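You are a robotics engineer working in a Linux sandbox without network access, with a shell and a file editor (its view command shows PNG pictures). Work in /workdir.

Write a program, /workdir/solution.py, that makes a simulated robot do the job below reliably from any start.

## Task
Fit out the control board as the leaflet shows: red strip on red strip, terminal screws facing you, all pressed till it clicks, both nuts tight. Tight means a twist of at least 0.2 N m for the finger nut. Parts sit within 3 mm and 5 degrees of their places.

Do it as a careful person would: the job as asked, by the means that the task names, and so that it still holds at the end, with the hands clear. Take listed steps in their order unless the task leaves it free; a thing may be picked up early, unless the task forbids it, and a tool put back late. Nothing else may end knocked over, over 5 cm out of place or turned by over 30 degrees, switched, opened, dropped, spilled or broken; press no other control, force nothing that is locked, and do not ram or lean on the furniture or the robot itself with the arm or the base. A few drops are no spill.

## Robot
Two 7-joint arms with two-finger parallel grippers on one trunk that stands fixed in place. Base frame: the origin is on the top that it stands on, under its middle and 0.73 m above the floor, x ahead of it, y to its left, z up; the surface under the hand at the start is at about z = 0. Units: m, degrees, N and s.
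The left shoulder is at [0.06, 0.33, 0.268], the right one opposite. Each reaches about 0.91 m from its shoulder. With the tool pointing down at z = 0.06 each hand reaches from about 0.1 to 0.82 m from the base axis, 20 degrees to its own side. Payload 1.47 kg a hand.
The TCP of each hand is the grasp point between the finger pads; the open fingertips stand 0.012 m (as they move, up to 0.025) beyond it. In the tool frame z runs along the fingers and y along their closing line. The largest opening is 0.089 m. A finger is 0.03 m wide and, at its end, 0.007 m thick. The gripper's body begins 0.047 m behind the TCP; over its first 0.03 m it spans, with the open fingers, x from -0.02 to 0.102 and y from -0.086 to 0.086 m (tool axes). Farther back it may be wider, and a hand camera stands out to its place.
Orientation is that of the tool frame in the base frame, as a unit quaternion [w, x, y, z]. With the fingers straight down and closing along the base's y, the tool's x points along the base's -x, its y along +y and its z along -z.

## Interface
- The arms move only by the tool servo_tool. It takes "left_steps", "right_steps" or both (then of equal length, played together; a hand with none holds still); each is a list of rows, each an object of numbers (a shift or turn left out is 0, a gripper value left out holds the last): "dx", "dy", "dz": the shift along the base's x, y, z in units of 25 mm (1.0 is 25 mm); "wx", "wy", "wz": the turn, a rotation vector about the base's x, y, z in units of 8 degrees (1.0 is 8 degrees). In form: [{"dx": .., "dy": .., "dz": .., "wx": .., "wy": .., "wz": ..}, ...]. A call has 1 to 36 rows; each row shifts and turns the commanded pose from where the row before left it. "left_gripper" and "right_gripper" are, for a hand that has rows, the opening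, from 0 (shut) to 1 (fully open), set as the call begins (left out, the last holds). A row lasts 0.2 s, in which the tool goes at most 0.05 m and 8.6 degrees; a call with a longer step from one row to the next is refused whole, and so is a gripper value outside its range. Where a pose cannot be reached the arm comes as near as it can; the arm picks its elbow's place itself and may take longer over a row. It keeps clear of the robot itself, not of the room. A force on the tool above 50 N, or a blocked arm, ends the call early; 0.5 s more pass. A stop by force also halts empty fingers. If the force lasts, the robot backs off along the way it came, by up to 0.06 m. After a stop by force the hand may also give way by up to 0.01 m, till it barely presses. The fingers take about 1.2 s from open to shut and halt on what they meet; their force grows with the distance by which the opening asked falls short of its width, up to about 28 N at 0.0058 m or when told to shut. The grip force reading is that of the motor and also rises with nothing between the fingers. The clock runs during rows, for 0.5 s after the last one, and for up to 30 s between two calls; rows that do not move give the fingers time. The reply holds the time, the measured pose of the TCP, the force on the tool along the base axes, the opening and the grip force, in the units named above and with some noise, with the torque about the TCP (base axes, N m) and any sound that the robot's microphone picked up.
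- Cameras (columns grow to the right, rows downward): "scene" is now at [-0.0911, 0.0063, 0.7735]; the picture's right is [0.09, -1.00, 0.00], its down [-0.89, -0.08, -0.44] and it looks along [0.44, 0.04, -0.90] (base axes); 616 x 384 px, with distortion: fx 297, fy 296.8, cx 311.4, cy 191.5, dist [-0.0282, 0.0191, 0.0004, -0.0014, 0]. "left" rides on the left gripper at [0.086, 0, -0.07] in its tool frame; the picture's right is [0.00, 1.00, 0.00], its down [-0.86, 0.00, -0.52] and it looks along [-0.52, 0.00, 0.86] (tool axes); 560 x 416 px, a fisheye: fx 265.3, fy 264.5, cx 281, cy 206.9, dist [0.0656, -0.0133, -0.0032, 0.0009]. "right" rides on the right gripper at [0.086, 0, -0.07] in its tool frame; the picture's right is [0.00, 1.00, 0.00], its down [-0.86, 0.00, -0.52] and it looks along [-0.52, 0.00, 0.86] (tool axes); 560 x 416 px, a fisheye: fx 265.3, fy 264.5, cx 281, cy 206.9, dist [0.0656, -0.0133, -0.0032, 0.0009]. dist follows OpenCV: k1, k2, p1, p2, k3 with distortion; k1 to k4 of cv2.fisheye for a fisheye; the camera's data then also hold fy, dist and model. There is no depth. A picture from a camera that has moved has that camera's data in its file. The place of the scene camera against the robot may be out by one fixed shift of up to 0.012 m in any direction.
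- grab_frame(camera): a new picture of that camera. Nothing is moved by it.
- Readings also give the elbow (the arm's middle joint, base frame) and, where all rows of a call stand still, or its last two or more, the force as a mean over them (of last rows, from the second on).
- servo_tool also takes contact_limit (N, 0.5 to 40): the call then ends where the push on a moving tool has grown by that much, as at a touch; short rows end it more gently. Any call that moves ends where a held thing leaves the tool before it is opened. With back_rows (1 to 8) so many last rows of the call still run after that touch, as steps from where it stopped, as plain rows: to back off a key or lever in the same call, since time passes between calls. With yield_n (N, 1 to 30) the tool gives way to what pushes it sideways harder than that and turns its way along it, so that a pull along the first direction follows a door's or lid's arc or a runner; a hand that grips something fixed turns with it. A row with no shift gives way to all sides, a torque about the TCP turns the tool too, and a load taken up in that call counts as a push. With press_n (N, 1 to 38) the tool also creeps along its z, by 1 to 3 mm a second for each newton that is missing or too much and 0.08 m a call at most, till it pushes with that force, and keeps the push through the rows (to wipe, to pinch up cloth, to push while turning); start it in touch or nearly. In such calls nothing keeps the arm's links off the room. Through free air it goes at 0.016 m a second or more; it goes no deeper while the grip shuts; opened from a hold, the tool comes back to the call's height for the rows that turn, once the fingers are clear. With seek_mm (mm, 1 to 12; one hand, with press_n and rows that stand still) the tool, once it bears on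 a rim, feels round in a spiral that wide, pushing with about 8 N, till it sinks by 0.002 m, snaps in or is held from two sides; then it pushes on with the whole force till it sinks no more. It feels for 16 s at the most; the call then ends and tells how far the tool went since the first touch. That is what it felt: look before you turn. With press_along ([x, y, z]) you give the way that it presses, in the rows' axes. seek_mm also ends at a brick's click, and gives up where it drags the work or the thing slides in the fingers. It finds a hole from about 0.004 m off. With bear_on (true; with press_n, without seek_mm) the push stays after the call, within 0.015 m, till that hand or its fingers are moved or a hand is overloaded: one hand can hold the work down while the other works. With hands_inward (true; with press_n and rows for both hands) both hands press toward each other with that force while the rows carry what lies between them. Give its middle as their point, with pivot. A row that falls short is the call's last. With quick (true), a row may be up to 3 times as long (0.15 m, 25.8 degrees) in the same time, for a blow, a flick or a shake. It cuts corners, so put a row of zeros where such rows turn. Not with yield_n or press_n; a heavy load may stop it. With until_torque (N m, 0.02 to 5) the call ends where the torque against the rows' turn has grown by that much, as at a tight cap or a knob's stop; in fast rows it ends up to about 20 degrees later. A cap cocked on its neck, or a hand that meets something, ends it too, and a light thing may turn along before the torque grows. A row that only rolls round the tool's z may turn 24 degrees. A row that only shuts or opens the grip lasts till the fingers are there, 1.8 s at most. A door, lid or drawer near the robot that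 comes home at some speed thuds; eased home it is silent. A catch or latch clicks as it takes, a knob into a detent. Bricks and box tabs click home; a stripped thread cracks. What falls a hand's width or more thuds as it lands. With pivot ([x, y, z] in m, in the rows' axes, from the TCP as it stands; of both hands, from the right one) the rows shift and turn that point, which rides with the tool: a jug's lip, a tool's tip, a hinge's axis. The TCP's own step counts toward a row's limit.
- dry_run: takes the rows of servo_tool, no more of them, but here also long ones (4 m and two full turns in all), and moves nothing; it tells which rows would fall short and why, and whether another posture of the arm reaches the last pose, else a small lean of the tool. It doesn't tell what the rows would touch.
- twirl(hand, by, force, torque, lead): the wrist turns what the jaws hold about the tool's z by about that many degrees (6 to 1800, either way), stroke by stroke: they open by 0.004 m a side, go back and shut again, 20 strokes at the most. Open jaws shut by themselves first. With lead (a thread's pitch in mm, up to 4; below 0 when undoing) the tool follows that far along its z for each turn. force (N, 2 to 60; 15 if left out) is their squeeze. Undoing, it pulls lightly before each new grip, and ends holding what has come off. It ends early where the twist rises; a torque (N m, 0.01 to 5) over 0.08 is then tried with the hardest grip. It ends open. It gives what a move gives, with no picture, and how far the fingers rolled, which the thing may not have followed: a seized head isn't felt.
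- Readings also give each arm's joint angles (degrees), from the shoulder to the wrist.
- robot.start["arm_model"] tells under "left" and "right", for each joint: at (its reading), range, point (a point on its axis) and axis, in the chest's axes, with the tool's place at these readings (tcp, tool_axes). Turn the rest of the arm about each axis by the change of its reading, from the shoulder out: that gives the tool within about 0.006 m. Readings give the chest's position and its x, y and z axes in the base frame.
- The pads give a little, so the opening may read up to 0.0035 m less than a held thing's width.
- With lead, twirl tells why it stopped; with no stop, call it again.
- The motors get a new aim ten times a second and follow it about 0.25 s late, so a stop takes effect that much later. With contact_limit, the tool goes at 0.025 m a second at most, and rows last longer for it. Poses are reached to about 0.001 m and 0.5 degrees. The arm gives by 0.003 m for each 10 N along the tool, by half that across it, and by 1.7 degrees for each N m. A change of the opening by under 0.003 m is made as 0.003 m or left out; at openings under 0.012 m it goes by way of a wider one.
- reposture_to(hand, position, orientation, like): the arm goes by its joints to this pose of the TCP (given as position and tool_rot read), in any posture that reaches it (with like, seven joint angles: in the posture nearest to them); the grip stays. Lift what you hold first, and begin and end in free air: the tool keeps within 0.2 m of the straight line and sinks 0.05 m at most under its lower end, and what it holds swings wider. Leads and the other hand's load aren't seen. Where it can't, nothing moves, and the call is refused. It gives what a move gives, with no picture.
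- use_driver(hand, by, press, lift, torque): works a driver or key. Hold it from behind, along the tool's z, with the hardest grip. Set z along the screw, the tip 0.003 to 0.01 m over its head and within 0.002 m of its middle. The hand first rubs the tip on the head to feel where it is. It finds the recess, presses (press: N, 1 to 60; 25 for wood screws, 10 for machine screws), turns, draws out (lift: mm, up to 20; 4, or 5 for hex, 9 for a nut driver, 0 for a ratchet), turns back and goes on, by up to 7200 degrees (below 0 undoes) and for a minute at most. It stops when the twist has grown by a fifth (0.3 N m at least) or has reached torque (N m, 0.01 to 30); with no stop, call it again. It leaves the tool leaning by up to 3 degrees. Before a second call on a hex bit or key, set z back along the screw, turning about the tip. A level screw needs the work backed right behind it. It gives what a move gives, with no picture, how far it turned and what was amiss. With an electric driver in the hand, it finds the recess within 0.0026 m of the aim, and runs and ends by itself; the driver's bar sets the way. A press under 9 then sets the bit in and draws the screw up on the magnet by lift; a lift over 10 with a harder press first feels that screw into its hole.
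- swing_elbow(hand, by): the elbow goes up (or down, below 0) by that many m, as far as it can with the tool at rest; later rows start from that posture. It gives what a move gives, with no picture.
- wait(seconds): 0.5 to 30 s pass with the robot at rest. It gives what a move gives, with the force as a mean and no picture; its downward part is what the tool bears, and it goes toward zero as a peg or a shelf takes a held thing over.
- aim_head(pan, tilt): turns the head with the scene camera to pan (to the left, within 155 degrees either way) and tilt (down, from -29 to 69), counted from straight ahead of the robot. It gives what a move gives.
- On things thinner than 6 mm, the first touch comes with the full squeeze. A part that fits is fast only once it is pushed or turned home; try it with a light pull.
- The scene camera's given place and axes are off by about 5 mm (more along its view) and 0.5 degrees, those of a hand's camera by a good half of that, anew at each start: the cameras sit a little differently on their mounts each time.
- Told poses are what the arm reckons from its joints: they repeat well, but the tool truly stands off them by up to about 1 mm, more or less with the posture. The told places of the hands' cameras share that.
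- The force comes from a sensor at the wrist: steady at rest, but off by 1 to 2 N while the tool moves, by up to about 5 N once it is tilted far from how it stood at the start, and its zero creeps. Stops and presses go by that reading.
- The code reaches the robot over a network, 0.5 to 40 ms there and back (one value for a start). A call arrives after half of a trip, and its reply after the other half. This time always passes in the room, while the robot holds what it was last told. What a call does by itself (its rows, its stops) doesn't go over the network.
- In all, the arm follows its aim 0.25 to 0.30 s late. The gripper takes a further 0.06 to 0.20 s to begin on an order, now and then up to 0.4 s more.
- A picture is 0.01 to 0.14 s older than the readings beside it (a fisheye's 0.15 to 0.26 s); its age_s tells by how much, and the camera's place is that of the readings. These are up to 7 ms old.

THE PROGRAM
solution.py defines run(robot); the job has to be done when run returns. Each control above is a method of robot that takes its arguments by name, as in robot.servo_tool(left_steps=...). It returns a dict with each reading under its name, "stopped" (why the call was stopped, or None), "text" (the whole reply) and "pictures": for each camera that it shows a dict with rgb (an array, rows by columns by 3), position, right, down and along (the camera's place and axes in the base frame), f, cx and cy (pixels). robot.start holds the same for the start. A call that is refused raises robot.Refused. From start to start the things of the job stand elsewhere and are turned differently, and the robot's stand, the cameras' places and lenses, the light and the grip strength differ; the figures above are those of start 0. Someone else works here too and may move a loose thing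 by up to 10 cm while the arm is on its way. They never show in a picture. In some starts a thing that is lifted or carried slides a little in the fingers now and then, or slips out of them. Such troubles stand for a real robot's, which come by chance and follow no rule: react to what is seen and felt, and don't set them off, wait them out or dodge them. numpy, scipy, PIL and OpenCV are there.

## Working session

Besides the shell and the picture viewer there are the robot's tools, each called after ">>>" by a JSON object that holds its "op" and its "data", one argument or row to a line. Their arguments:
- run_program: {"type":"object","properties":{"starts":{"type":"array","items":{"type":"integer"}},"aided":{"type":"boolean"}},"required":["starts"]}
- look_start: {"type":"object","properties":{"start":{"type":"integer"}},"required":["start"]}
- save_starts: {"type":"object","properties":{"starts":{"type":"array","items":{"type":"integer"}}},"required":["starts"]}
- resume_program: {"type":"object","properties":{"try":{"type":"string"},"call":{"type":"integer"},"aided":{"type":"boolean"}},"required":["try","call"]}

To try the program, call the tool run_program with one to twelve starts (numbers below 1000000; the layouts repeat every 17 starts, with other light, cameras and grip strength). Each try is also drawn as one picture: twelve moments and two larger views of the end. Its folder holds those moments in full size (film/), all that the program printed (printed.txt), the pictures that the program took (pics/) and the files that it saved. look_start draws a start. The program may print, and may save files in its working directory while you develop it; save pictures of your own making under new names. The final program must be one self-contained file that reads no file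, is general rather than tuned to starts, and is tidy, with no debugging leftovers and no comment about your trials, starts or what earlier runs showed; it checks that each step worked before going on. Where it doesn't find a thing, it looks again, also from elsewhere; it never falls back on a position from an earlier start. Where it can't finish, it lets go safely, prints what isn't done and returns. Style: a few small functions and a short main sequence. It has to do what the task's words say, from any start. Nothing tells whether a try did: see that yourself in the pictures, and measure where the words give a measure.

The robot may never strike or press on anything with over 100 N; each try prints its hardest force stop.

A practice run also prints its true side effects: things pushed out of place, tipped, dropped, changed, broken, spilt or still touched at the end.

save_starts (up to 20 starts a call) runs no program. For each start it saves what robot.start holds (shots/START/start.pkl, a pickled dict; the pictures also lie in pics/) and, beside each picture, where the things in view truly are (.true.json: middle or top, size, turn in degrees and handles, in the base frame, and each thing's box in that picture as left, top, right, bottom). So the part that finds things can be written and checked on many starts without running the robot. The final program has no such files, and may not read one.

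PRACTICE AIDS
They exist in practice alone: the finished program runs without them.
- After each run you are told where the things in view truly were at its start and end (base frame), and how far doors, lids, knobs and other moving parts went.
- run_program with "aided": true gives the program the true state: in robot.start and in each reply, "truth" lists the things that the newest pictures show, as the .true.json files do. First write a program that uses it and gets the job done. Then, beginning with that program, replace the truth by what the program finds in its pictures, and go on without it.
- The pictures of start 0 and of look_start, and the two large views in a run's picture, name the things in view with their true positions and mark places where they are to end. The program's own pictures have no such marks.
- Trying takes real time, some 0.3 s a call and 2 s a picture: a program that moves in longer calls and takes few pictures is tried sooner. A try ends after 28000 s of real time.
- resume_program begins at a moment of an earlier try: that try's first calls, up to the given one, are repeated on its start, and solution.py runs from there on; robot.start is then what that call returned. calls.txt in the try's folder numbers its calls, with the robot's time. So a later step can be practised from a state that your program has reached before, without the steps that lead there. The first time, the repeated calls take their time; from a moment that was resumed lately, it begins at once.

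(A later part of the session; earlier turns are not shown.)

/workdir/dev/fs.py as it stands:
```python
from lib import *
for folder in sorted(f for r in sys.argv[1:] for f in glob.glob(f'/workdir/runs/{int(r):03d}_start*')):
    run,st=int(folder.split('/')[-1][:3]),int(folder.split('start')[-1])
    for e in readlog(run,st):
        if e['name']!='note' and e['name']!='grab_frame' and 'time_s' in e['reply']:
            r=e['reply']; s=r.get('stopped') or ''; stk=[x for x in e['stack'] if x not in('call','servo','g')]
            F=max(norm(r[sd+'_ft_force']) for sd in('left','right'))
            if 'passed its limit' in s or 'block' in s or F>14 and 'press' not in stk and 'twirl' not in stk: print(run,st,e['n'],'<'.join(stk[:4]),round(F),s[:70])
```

>>> {"op": "run_program", "data": {
  "starts": [18,20,22,23,24,25,26,28,29],
  "aided": true
}}

```text
start 18: the program ran to its end; ended at 1656 s after 697 calls; force stops 0; side effects: none; picture: runs/026_start18/film.png
truly, at the start (base frame, m): bridge pillar middle [0.133, 0.128, 0.013], turned 15.0 degrees; bridge pillar middle [0.531, 0.228, 0.013], turned -61.0 degrees; fan bridge middle [0.305, 0.201, 0.007], turned -14.0 degrees; blue motor driver middle [0.333, -0.334, 0.007], turned 79.0 degrees; blue motor driver middle [0.223, -0.073, 0.007], turned -131.0 degrees; blue motor driver middle [0.196, 0.098, 0.007], turned 123.0 degrees; blue motor driver middle [0.12, 0.07, 0.007], turned -134.0 degrees; gold motor driver middle [0.141, -0.255, 0.007], turned 64.0 degrees; gold motor driver middle [0.178, -0.062, 0.007], turned 43.0 degrees; radio module middle [0.309, 0.346, 0.007], turned -125.0 degrees; ten amp fuse middle [0.2, -0.317, 0.002], turned 148.0 degrees; fifteen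 amp fuse middle [0.393, -0.191, 0.006], turned -88.0 degrees; twenty amp fuse middle [0.481, -0.306, 0.002], turned -156.0 degrees; terminal block middle [0.189, 0.001, 0.006], turned 16.0 degrees; terminal block middle [0.435, 0.085, 0.006], turned -83.0 degrees; terminal block middle [0.301, -0.22, 0.006], turned -1.0 degrees
truly, at the end (base frame, m): bridge pillar middle [0.373, -0.076, 0.027], turned -115.0 degrees; bridge pillar middle [0.373, 0.116, 0.027], turned 26.0 degrees; fan bridge middle [0.373, 0.019, 0.047], turned 90.0 degrees; blue motor driver middle [0.333, -0.334, 0.007], turned 79.0 degrees; blue motor driver middle [0.223, -0.073, 0.007], turned -131.0 degrees; blue motor driver middle [0.196, 0.098, 0.007], turned 123.0 degrees; blue motor driver middle [0.12, 0.07, 0.007], turned -134.0 degrees; gold motor driver middle [0.141, -0.255, 0.007], turned 64.0 degrees; gold motor driver middle [0.175, -0.066, 0.007], turned 62.0 degrees; radio module middle [0.334, -0.022, 0.019], turned -90.0 degrees; ten amp fuse middle [0.2, -0.317, 0.002], turned 148.0 degrees; fifteen amp fuse middle [0.393, -0.191, 0.006], turned -88.0 degrees; twenty amp fuse middle [0.481, -0.306, 0.002], turned -156.0 degrees; terminal block middle [0.119, 0.043, 0.006], turned -26.0 degrees; terminal block middle [0.3, -0.05, 0.021], turned -90.0 degrees; terminal block middle [0.301, -0.22, 0.006], turned -1.0 degrees
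5 troubles; finger nut: the finger nut has left the right hand calls 697 real 2692 cpu 398 MB 1438

start 20: the program ran to its end; ended at 3196 s after 1485 calls; force stops 0; side effects: none; picture: runs/026_start20/film.png
truly, at the start (base frame, m): bridge pillar middle [0.136, -0.049, 0.013], turned -105.0 degrees; bridge pillar middle [0.353, 0.098, 0.013], turned -163.0 degrees; fan bridge middle [0.249, 0.172, 0.007], turned 1.0 degrees; blue motor driver middle [0.121, 0.064, 0.007], turned -66.0 degrees; blue motor driver middle [0.097, -0.021, 0.007], turned 10.0 degrees; blue motor driver middle [0.207, 0.117, 0.007], turned 81.0 degrees; blue motor driver middle [0.322, 0.052, 0.008], turned 151.0 degrees; gold motor driver middle [0.302, -0.337, 0.007], turned 174.0 degrees; gold motor driver middle [0.269, -0.395, 0.007], turned -23.0 degrees; radio module middle [0.09, 0.164, 0.007], turned 75.0 degrees; ten amp fuse middle [0.169, -0.18, 0.002], turned -8.0 degrees; fifteen amp fuse middle [0.37, -0.19, 0.002], turned 34.0 degrees; twenty amp fuse middle [0.133, -0.248, 0.002], turned -22.0 degrees; terminal block middle [0.173, -0.221, 0.006], turned -21.0 degrees; terminal block middle [0.366, -0.088, 0.006], turned 21.0 degrees; terminal block middle [0.083, -0.135, 0.006], turned 152.0 degrees
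truly, at the end (base frame, m): fan bridge middle [0.273, -0.031, 0.047], turned 90.0 degrees; blue motor driver middle [0.121, 0.064, 0.007], turned -66.0 degrees; blue motor driver middle [0.097, -0.021, 0.007], turned 10.0 degrees; blue motor driver middle [0.207, 0.117, 0.007], turned 81.0 degrees; blue motor driver middle [0.322, 0.052, 0.008], turned 151.0 degrees; gold motor driver middle [0.302, -0.337, 0.007], turned 174.0 degrees; gold motor driver middle [0.269, -0.395, 0.007], turned -23.0 degrees; radio module middle [0.234, -0.072, 0.019], turned -90.0 degrees; ten amp fuse middle [0.166, -0.172, 0.002], turned -33.0 degrees; fifteen amp fuse middle [0.37, -0.19, 0.002], turned 34.0 degrees; twenty amp fuse middle [0.133, -0.248, 0.002], turned -22.0 degrees; terminal block middle [0.173, -0.221, 0.006], turned -21.0 degrees; terminal block middle [0.2, -0.1, 0.021], turned -90.0 degrees; terminal block middle [0.083, -0.135, 0.006], turned 152.0 degrees; finger nut middle [0.274, -0.126, 0.05], turned 125.0 degrees; finger nut middle [0.274, 0.067, 0.05], turned 45.0 degrees
19 troubles; finger nut: the left hand fell short: out of reach calls 1485 real 5182 cpu 914 MB 1346

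start 22: the program ran to its end; ended at 2194 s after 918 calls; force stops 0; side effects: none; picture: runs/026_start22/film.png
truly, at the start (base frame, m): bridge pillar middle [0.327, 0.127, 0.013], turned -144.0 degrees; bridge pillar middle [0.441, 0.328, 0.013], turned 21.0 degrees; fan bridge middle [0.257, 0.341, 0.007], turned 36.0 degrees; blue motor driver middle [0.234, -0.264, 0.007], turned -38.0 degrees; blue motor driver middle [0.254, -0.148, 0.007], turned -17.0 degrees; blue motor driver middle [0.15, 0.055, 0.007], turned -171.0 degrees; blue motor driver middle [0.135, 0.099, 0.007], turned -143.0 degrees; gold motor driver middle [0.269, -0.359, 0.007], turned 146.0 degrees; gold motor driver middle [0.41, -0.056, 0.007], turned -119.0 degrees; radio module middle [0.106, -0.067, 0.007], turned 109.0 degrees; ten amp fuse middle [0.215, -0.379, 0.002], turned 152.0 degrees; fifteen amp fuse middle [0.17, -0.106, 0.002], turned -33.0 degrees; twenty amp fuse middle [0.196, 0.134, 0.002], turned 161.0 degrees; terminal block middle [0.234, -0.212, 0.006], turned 167.0 degrees; terminal block middle [0.373, -0.033, 0.006], turned 179.0 degrees; terminal block middle [0.482, -0.311, 0.006], turned -36.0 degrees
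truly, at the end (base frame, m): bridge pillar middle [0.324, -0.125, 0.027], turned 164.0 degrees; fan bridge middle [0.324, -0.03, 0.047], turned -90.0 degrees; blue motor driver middle [0.234, -0.264, 0.007], turned -38.0 degrees; blue motor driver middle [0.254, -0.148, 0.007], turned -17.0 degrees; blue motor driver middle [0.15, 0.055, 0.007], turned -171.0 degrees; blue motor driver middle [0.135, 0.099, 0.007], turned -143.0 degrees; gold motor driver middle [0.269, -0.359, 0.007], turned 146.0 degrees; gold motor driver middle [0.447, -0.067, 0.007], turned -110.0 degrees; radio module middle [0.284, -0.072, 0.019], turned -90.0 degrees; ten amp fuse middle [0.215, -0.379, 0.002], turned 152.0 degrees; fifteen amp fuse middle [0.17, -0.106, 0.002], turned -33.0 degrees; twenty amp fuse middle [0.196, 0.134, 0.002], turned 161.0 degrees; terminal block middle [0.234, -0.212, 0.006], turned 167.0 degrees; terminal block middle [0.366, -0.029, 0.006], turned -179.0 degrees; terminal block middle [0.25, -0.1, 0.021], turned -90.0 degrees; finger nut middle [0.324, 0.066, 0.05], turned 20.0 degrees
5 troubles; finger nut: TEST drop calls 918 real 3655 cpu 671 MB 915

start 23: the program did not end by itself; ended at 580 s after 296 calls; force stops 0; side effects: cb bridge is still touched; picture: runs/026_start23/film.png
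truly, at the start (base frame, m): bridge pillar middle [0.221, 0.128, 0.013], turned -62.0 degrees; bridge pillar middle [0.579, 0.238, 0.013], turned 53.0 degrees; fan bridge middle [0.275, 0.271, 0.007], turned 99.0 degrees; blue motor driver middle [0.291, -0.127, 0.007], turned -91.0 degrees; blue motor driver middle [0.164, -0.024, 0.007], turned -133.0 degrees; blue motor driver middle [0.315, -0.166, 0.007], turned 83.0 degrees; blue motor driver middle [0.219, -0.167, 0.007], turned 18.0 degrees; gold motor driver middle [0.477, -0.01, 0.007], turned -154.0 degrees; gold motor driver middle [0.254, -0.235, 0.007], turned 175.0 degrees; radio module middle [0.364, 0.277, 0.007], turned 34.0 degrees; ten amp fuse middle [0.245, 0.051, 0.002], turned 52.0 degrees; fifteen amp fuse middle [0.308, -0.279, 0.002], turned 167.0 degrees; twenty amp fuse middle [0.486, -0.217, 0.002], turned 25.0 degrees; terminal block middle [0.364, -0.357, 0.006], turned 90.0 degrees; terminal block middle [0.208, -0.094, 0.006], turned 174.0 degrees; terminal block middle [0.213, -0.035, 0.006], turned 99.0 degrees
truly, at the end (base frame, m): bridge pillar middle [0.374, 0.116, 0.027], turned -158.0 degrees; bridge pillar middle [0.374, -0.076, 0.027], turned -104.0 degrees; fan bridge middle [0.36, -0.262, 0.183], turned 66.0 degrees; blue motor driver middle [0.291, -0.127, 0.007], turned -91.0 degrees; blue motor driver middle [0.164, -0.024, 0.007], turned -133.0 degrees; blue motor driver middle [0.315, -0.166, 0.007], turned 83.0 degrees; blue motor driver middle [0.219, -0.167, 0.007], turned 18.0 degrees; gold motor driver middle [0.515, -0.011, 0.007], turned -179.0 degrees; gold motor driver middle [0.254, -0.235, 0.007], turned 175.0 degrees; radio module middle [0.334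, -0.022, 0.019], turned -90.0 degrees; ten amp fuse middle [0.245, 0.051, 0.002], turned 52.0 degrees; fifteen amp fuse middle [0.308, -0.279, 0.002], turned 167.0 degrees; twenty amp fuse middle [0.486, -0.217, 0.002], turned 25.0 degrees; terminal block middle [0.3, -0.05, 0.021], turned -89.0 degrees; terminal block middle [0.208, -0.094, 0.006], turned 174.0 degrees; terminal block middle [0.213, -0.035, 0.006], turned 99.0 degrees

start 24: the program ran to its end; ended at 3427 s after 1370 calls; force stops 1, the hardest at 79 N; side effects: none; picture: runs/026_start24/film.png
truly, at the start (base frame, m): bridge pillar middle [0.401, 0.255, 0.013], turned 89.0 degrees; bridge pillar middle [0.448, -0.037, 0.013], turned 97.0 degrees; fan bridge middle [0.183, 0.039, 0.007], turned 41.0 degrees; blue motor driver middle [0.187, -0.431, 0.007], turned -137.0 degrees; blue motor driver middle [0.251, -0.241, 0.007], turned -73.0 degrees; blue motor driver middle [0.327, -0.286, 0.007], turned 2.0 degrees; blue motor driver middle [0.166, -0.137, 0.007], turned -55.0 degrees; gold motor driver middle [0.284, -0.393, 0.007], turned -173.0 degrees; gold motor driver middle [0.262, -0.135, 0.007], turned 79.0 degrees; radio module middle [0.098, 0.176, 0.007], turned -54.0 degrees; ten amp fuse middle [0.44, -0.131, 0.002], turned 68.0 degrees; fifteen amp fuse middle [0.228, -0.129, 0.002], turned 76.0 degrees; twenty amp fuse middle [0.349, -0.487, 0.002], turned -85.0 degrees; terminal block middle [0.27, -0.316, 0.006], turned 49.0 degrees; terminal block middle [0.194, -0.19, 0.006], turned -39.0 degrees; terminal block middle [0.163, -0.261, 0.006], turned -125.0 degrees
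truly, at the end (base frame, m): bridge pillar middle [0.374, -0.175, 0.027], turned 17.0 degrees; bridge pillar middle [0.374, 0.017, 0.027], turned -133.0 degrees; fan bridge middle [0.373, -0.079, 0.047], turned 90.0 degrees; blue motor driver middle [0.187, -0.431, 0.007], turned -137.0 degrees; blue motor driver middle [0.251, -0.241, 0.007], turned -73.0 degrees; blue motor driver middle [0.327, -0.286, 0.007], turned 2.0 degrees; blue motor driver middle [0.166, -0.137, 0.007], turned -55.0 degrees; gold motor driver middle [0.284, -0.393, 0.007], turned -173.0 degrees; gold motor driver middle [0.261, -0.137, 0.007], turned 81.0 degrees; radio module middle [0.334, -0.122, 0.019], turned -90.0 degrees; ten amp fuse middle [0.44, -0.131, 0.002], turned 68.0 degrees; fifteen amp fuse middle [0.228, -0.129, 0.002], turned 76.0 degrees; twenty amp fuse middle [0.349, -0.487, 0.002], turned -85.0 degrees; terminal block middle [0.27, -0.316, 0.006], turned 49.0 degrees; terminal block middle [0.3, -0.15, 0.021], turned -90.0 degrees; terminal block middle [0.163, -0.261, 0.006], turned -125.0 degrees
8 troubles; finger nut: the nut does not go down and come tight: [] calls 1370 real 5637 cpu 998 MB 1105

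start 25: the program ran to its end; ended at 1630 s after 691 calls; force stops 0; side effects: none; picture: runs/026_start25/film.png
truly, at the start (base frame, m): bridge pillar middle [0.427, 0.198, 0.013], turned 12.0 degrees; bridge pillar middle [0.239, 0.133, 0.013], turned 31.0 degrees; fan bridge middle [0.292, 0.225, 0.007], turned 1.0 degrees; blue motor driver middle [0.291, -0.271, 0.007], turned 139.0 degrees; blue motor driver middle [0.544, -0.284, 0.007], turned -80.0 degrees; blue motor driver middle [0.275, -0.156, 0.007], turned -65.0 degrees; blue motor driver middle [0.128, -0.114, 0.007], turned -33.0 degrees; gold motor driver middle [0.212, 0.063, 0.007], turned -47.0 degrees; gold motor driver middle [0.348, -0.36, 0.007], turned -27.0 degrees; radio module middle [0.385, 0.397, 0.007], turned 117.0 degrees; ten amp fuse middle [0.428, 0.076, 0.002], turned -100.0 degrees; fifteen amp fuse middle [0.198, -0.143, 0.002], turned -23.0 degrees; twenty amp fuse middle [0.273, -0.32, 0.002], turned 76.0 degrees; terminal block middle [0.386, -0.273, 0.006], turned 112.0 degrees; terminal block middle [0.223, -0.289, 0.006], turned -173.0 degrees; terminal block middle [0.486, -0.262, 0.006], turned -60.0 degrees
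truly, at the end (base frame, m): bridge pillar middle [0.374, 0.116, 0.027], turned 23.0 degrees; bridge pillar middle [0.374, -0.076, 0.027], turned -125.0 degrees; fan bridge middle [0.373, 0.02, 0.047], turned 90.0 degrees; blue motor driver middle [0.291, -0.271, 0.007], turned 139.0 degrees; blue motor driver middle [0.544, -0.284, 0.007], turned -80.0 degrees; blue motor driver middle [0.275, -0.156, 0.007], turned -65.0 degrees; blue motor driver middle [0.128, -0.114, 0.007], turned -33.0 degrees; gold motor driver middle [0.212, 0.063, 0.007], turned -47.0 degrees; gold motor driver middle [0.348, -0.36, 0.007], turned -27.0 degrees; radio module middle [0.334, -0.022, 0.019], turned -90.0 degrees; ten amp fuse middle [0.436, 0.075, 0.002], turned -101.0 degrees; fifteen amp fuse middle [0.198, -0.143, 0.002], turned -23.0 degrees; twenty amp fuse middle [0.273, -0.32, 0.002], turned 76.0 degrees; terminal block middle [0.3, -0.05, 0.021], turned -91.0 degrees; terminal block middle [0.223, -0.289, 0.006], turned -173.0 degrees; terminal block middle [0.486, -0.262, 0.006], turned -60.0 degrees
5 troubles; finger nut: the finger nut is no longer where it was seen calls 691 real 2550 cpu 368 MB 423

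start 26: the program ran to its end; ended at 1956 s after 822 calls; force stops 0; side effects: none; picture: runs/026_start26/film.png
truly, at the start (base frame, m): bridge pillar middle [0.228, 0.007, 0.013], turned 13.0 degrees; bridge pillar middle [0.269, 0.241, 0.013], turned -92.0 degrees; fan bridge middle [0.093, 0.162, 0.007], turned -109.0 degrees; blue motor driver middle [0.505, -0.318, 0.007], turned 74.0 degrees; blue motor driver middle [0.45, -0.06, 0.007], turned 73.0 degrees; blue motor driver middle [0.093, -0.152, 0.007], turned -169.0 degrees; blue motor driver middle [0.222, 0.066, 0.007], turned 68.0 degrees; gold motor driver middle [0.147, -0.021, 0.007], turned -104.0 degrees; gold motor driver middle [0.233, -0.3, 0.007], turned -169.0 degrees; radio module middle [0.466, 0.069, 0.007], turned -120.0 degrees; ten amp fuse middle [0.202, -0.095, 0.002], turned -177.0 degrees; fifteen amp fuse middle [0.232, -0.038, 0.002], turned 15.0 degrees; twenty amp fuse middle [0.42, 0.097, 0.002], turned -162.0 degrees; terminal block middle [0.288, -0.193, 0.006], turned 165.0 degrees; terminal block middle [0.39, -0.325, 0.006], turned 115.0 degrees; terminal block middle [0.392, -0.116, 0.01], turned 99.0 degrees
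truly, at the end (base frame, m): bridge pillar middle [0.374, -0.076, 0.027], turned 79.0 degrees; fan bridge middle [0.373, 0.02, 0.047], turned -90.0 degrees; blue motor driver middle [0.505, -0.318, 0.007], turned 74.0 degrees; blue motor driver middle [0.45, -0.06, 0.007], turned 73.0 degrees; blue motor driver middle [0.093, -0.152, 0.007], turned -169.0 degrees; blue motor driver middle [0.222, 0.066, 0.007], turned 68.0 degrees; gold motor driver middle [0.147, -0.021, 0.007], turned -104.0 degrees; gold motor driver middle [0.231, -0.33, 0.01], turned -142.0 degrees; radio module middle [0.334, -0.022, 0.019], turned -90.0 degrees; ten amp fuse middle [0.202, -0.095, 0.002], turned -177.0 degrees; fifteen amp fuse middle [0.232, -0.038, 0.002], turned 15.0 degrees; twenty amp fuse middle [0.42, 0.097, 0.002], turned -162.0 degrees; terminal block middle [0.287, -0.214, 0.006], turned 144.0 degrees; terminal block middle [0.39, -0.325, 0.006], turned 115.0 degrees; terminal block middle [0.3, -0.05, 0.021], turned -90.0 degrees; finger nut middle [0.374, 0.116, 0.05], turned -33.0 degrees
8 troubles; finger nut: reposture_to was refused: it found no way there; nothing moved calls 822 real 3278 cpu 560 MB 425

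start 28: the program ran to its end; ended at 3252 s after 1403 calls; force stops 0; side effects: none; picture: runs/026_start28/film.png
truly, at the start (base frame, m): bridge pillar middle [0.454, 0.048, 0.013], turned -68.0 degrees; bridge pillar middle [0.18, 0.068, 0.013], turned 84.0 degrees; fan bridge middle [0.367, 0.216, 0.007], turned 22.0 degrees; blue motor driver middle [0.216, -0.071, 0.007], turned 177.0 degrees; blue motor driver middle [0.207, 0.141, 0.007], turned -74.0 degrees; blue motor driver middle [0.157, -0.046, 0.007], turned -38.0 degrees; blue motor driver middle [0.225, -0.01, 0.007], turned -11.0 degrees; gold motor driver middle [0.125, 0.112, 0.007], turned 134.0 degrees; gold motor driver middle [0.276, -0.263, 0.007], turned 142.0 degrees; radio module middle [0.242, 0.32, 0.007], turned 61.0 degrees; ten amp fuse middle [0.48, -0.295, 0.002], turned -150.0 degrees; fifteen amp fuse middle [0.144, -0.112, 0.002], turned -9.0 degrees; twenty amp fuse middle [0.235, -0.187, 0.002], turned -4.0 degrees; terminal block middle [0.089, -0.056, 0.006], turned -33.0 degrees; terminal block middle [0.455, -0.21, 0.006], turned 162.0 degrees; terminal block middle [0.469, -0.073, 0.006], turned -57.0 degrees
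truly, at the end (base frame, m): bridge pillar middle [0.322, 0.041, 0.017], turned -180.0 degrees; fan bridge middle [0.375, 0.02, 0.046], turned 90.0 degrees; blue motor driver middle [0.212, -0.067, 0.007], turned -169.0 degrees; blue motor driver middle [0.207, 0.141, 0.007], turned -74.0 degrees; blue motor driver middle [0.157, -0.046, 0.007], turned -38.0 degrees; blue motor driver middle [0.225, -0.01, 0.007], turned -11.0 degrees; gold motor driver middle [0.125, 0.112, 0.007], turned 134.0 degrees; gold motor driver middle [0.276, -0.263, 0.007], turned 142.0 degrees; radio module middle [0.334, -0.022, 0.019], turned -90.0 degrees; ten amp fuse middle [0.48, -0.295, 0.002], turned -150.0 degrees; fifteen amp fuse middle [0.144, -0.112, 0.002], turned -9.0 degrees; twenty amp fuse middle [0.235, -0.187, 0.002], turned -4.0 degrees; terminal block middle [0.089, -0.056, 0.006], turned -33.0 degrees; terminal block middle [0.455, -0.21, 0.006], turned 162.0 degrees; terminal block middle [0.3, -0.05, 0.021], turned -90.0 degrees; finger nut middle [0.374, 0.116, 0.051], turned -46.0 degrees
15 troubles; finger nut: the right fingers shut to 0.0 mm, not to 25.7 mm calls 1403 real 5350 cpu 1091 MB 1374

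start 29: the program ran to its end; ended at 1402 s after 593 calls; force stops 0; side effects: none; picture: runs/026_start29/film.png
truly, at the start (base frame, m): bridge pillar middle [0.308, 0.176, 0.013], turned -45.0 degrees; bridge pillar middle [0.11, 0.151, 0.013], turned -116.0 degrees; fan bridge middle [0.301, 0.069, 0.007], turned 159.0 degrees; blue motor driver middle [0.408, -0.094, 0.007], turned -93.0 degrees; blue motor driver middle [0.093, -0.205, 0.007], turned 44.0 degrees; blue motor driver middle [0.451, -0.386, 0.007], turned 89.0 degrees; gold motor driver middle [0.233, -0.377, 0.007], turned 50.0 degrees; radio module middle [0.164, -0.04, 0.007], turned 97.0 degrees; ten amp fuse middle [0.196, -0.188, 0.002], turned 164.0 degrees; fifteen amp fuse middle [0.375, -0.488, 0.002], turned -34.0 degrees; twenty amp fuse middle [0.118, -0.052, 0.002], turned 55.0 degrees; terminal block middle [0.163, -0.167, 0.006], turned -13.0 degrees; terminal block middle [0.416, -0.273, 0.006], turned 68.0 degrees; terminal block middle [0.171, -0.33, 0.006], turned -162.0 degrees; finger nut middle [0.463, 0.153, 0.007], turned 77.0 degrees; finger nut middle [0.082, 0.049, 0.007], turned -162.0 degrees
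truly, at the end (base frame, m): bridge pillar middle [0.324, -0.226, 0.027], turned 75.0 degrees; fan bridge middle [0.324, -0.13, 0.047], turned -90.0 degrees; blue motor driver middle [0.056, -0.428, 0.007], turned -43.0 degrees; blue motor driver middle [0.408, -0.094, 0.007], turned -93.0 degrees; blue motor driver middle [0.093, -0.205, 0.007], turned 44.0 degrees; blue motor driver middle [0.451, -0.386, 0.007], turned 89.0 degrees; gold motor driver middle [0.12, -0.403, 0.007], turned 147.0 degrees; gold motor driver middle [0.233, -0.377, 0.007], turned 50.0 degrees; radio module middle [0.284, -0.172, 0.019], turned -90.0 degrees; ten amp fuse middle [0.196, -0.188, 0.002], turned 164.0 degrees; fifteen amp fuse middle [0.375, -0.488, 0.002], turned -34.0 degrees; twenty amp fuse middle [0.118, -0.052, 0.002], turned 55.0 degrees; terminal block middle [0.163, -0.167, 0.006], turned -13.0 degrees; terminal block middle [0.25, -0.2, 0.021], turned -90.0 degrees; terminal block middle [0.171, -0.33, 0.006], turned -162.0 degrees; finger nut middle [0.324, -0.226, 0.05], turned -100.0 degrees
6 troubles; finger nut: the finger nut has left the right hand calls 593 real 2260 cpu 279 MB 422
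```

```bash
cd /workdir/dev; ls; wc -l src/*; ls ../runs | tail -20; python3 fs.py 26
```

```text
base.py
base2.py
board.json
boardposes.pkl
cal0.pkl
cal0left.pkl
cal0right.pkl
calls.py
cam.py
carry.py
corr.pkl
corr0.npy
corr0left.npy
corr0right.npy
drops.py
e1.py
e2.py
e3.py
e4.py
e5.py
ed.py
f_board.py
f_board2.py
f_cal.py
f_parts.py
fs.py
gs.py
h.py
hook.py
kin.py
lib.py
mk.sh
mv.py
old
refusals.py
selfc.py
sheet.py
short.py
slides.py
src
stops.py
t1.py
t2.py
t3.py
t_a.py
t_b.py
t_ba.py
t_br.py
t_br2.py
t_c.py
t_d.py
t_dry.py
t_dry2.py
t_dry3.py
t_dry4.py
t_dry5.py
t_e.py
t_f.py
t_fin.py
t_fing.py
t_g.py
t_h.py
t_ho.py
t_i.py
t_id.py
t_id2.py
t_id3.py
t_j.py
t_k.py
t_kin.py
t_l.py
t_lay.py
t_m.py
t_m2.py
t_n.py
t_nut.py
t_o.py
t_p.py
t_pop.py
t_q.py
t_r.py
t_s.py
t_sc.py
t_sm.py
t_term.py
t_top.py
t_w.py
tr.sh
verify.py
why.py
x1.py
x10.py
x2.py
x3.py
x4.py
x5.py
x6.py
x7.py
x8.py
x9.py
  149 src/a_geom.py
  203 src/b_models.py
  271 src/c_view.py
  410 src/d_arm.py
  198 src/e_bench.py
  176 src/f_find.py
  142 src/g_plan.py
  216 src/h_handle.py
  160 src/i_fit.py
   57 src/j_main.py
 1982 total
024_start19
024_start21
025_start100
025_start101
025_start102
025_start103
025_start104
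025_start105
025_start106
025_start107
025_start108
026_start18
026_start20
026_start22
026_start23
026_start24
026_start25
026_start26
026_start28
026_start29
26 20 952 move<enter<enter<fit_part 18 
26 20 955 move<enter<enter<fit_part 17 
26 20 1041 move<enter<enter<fit_part 20 
26 20 1044 move<enter<enter<fit_part 15 
26 20 1125 move<enter<enter<fit_part 20 
26 24 1310 swing_to<_swing_to<swing_to<_swing_to 5 stopped (left hand): the force on the tool passed its limit at 79 N (t
26 28 452 set_opening<squeeze<take<take 18 
```

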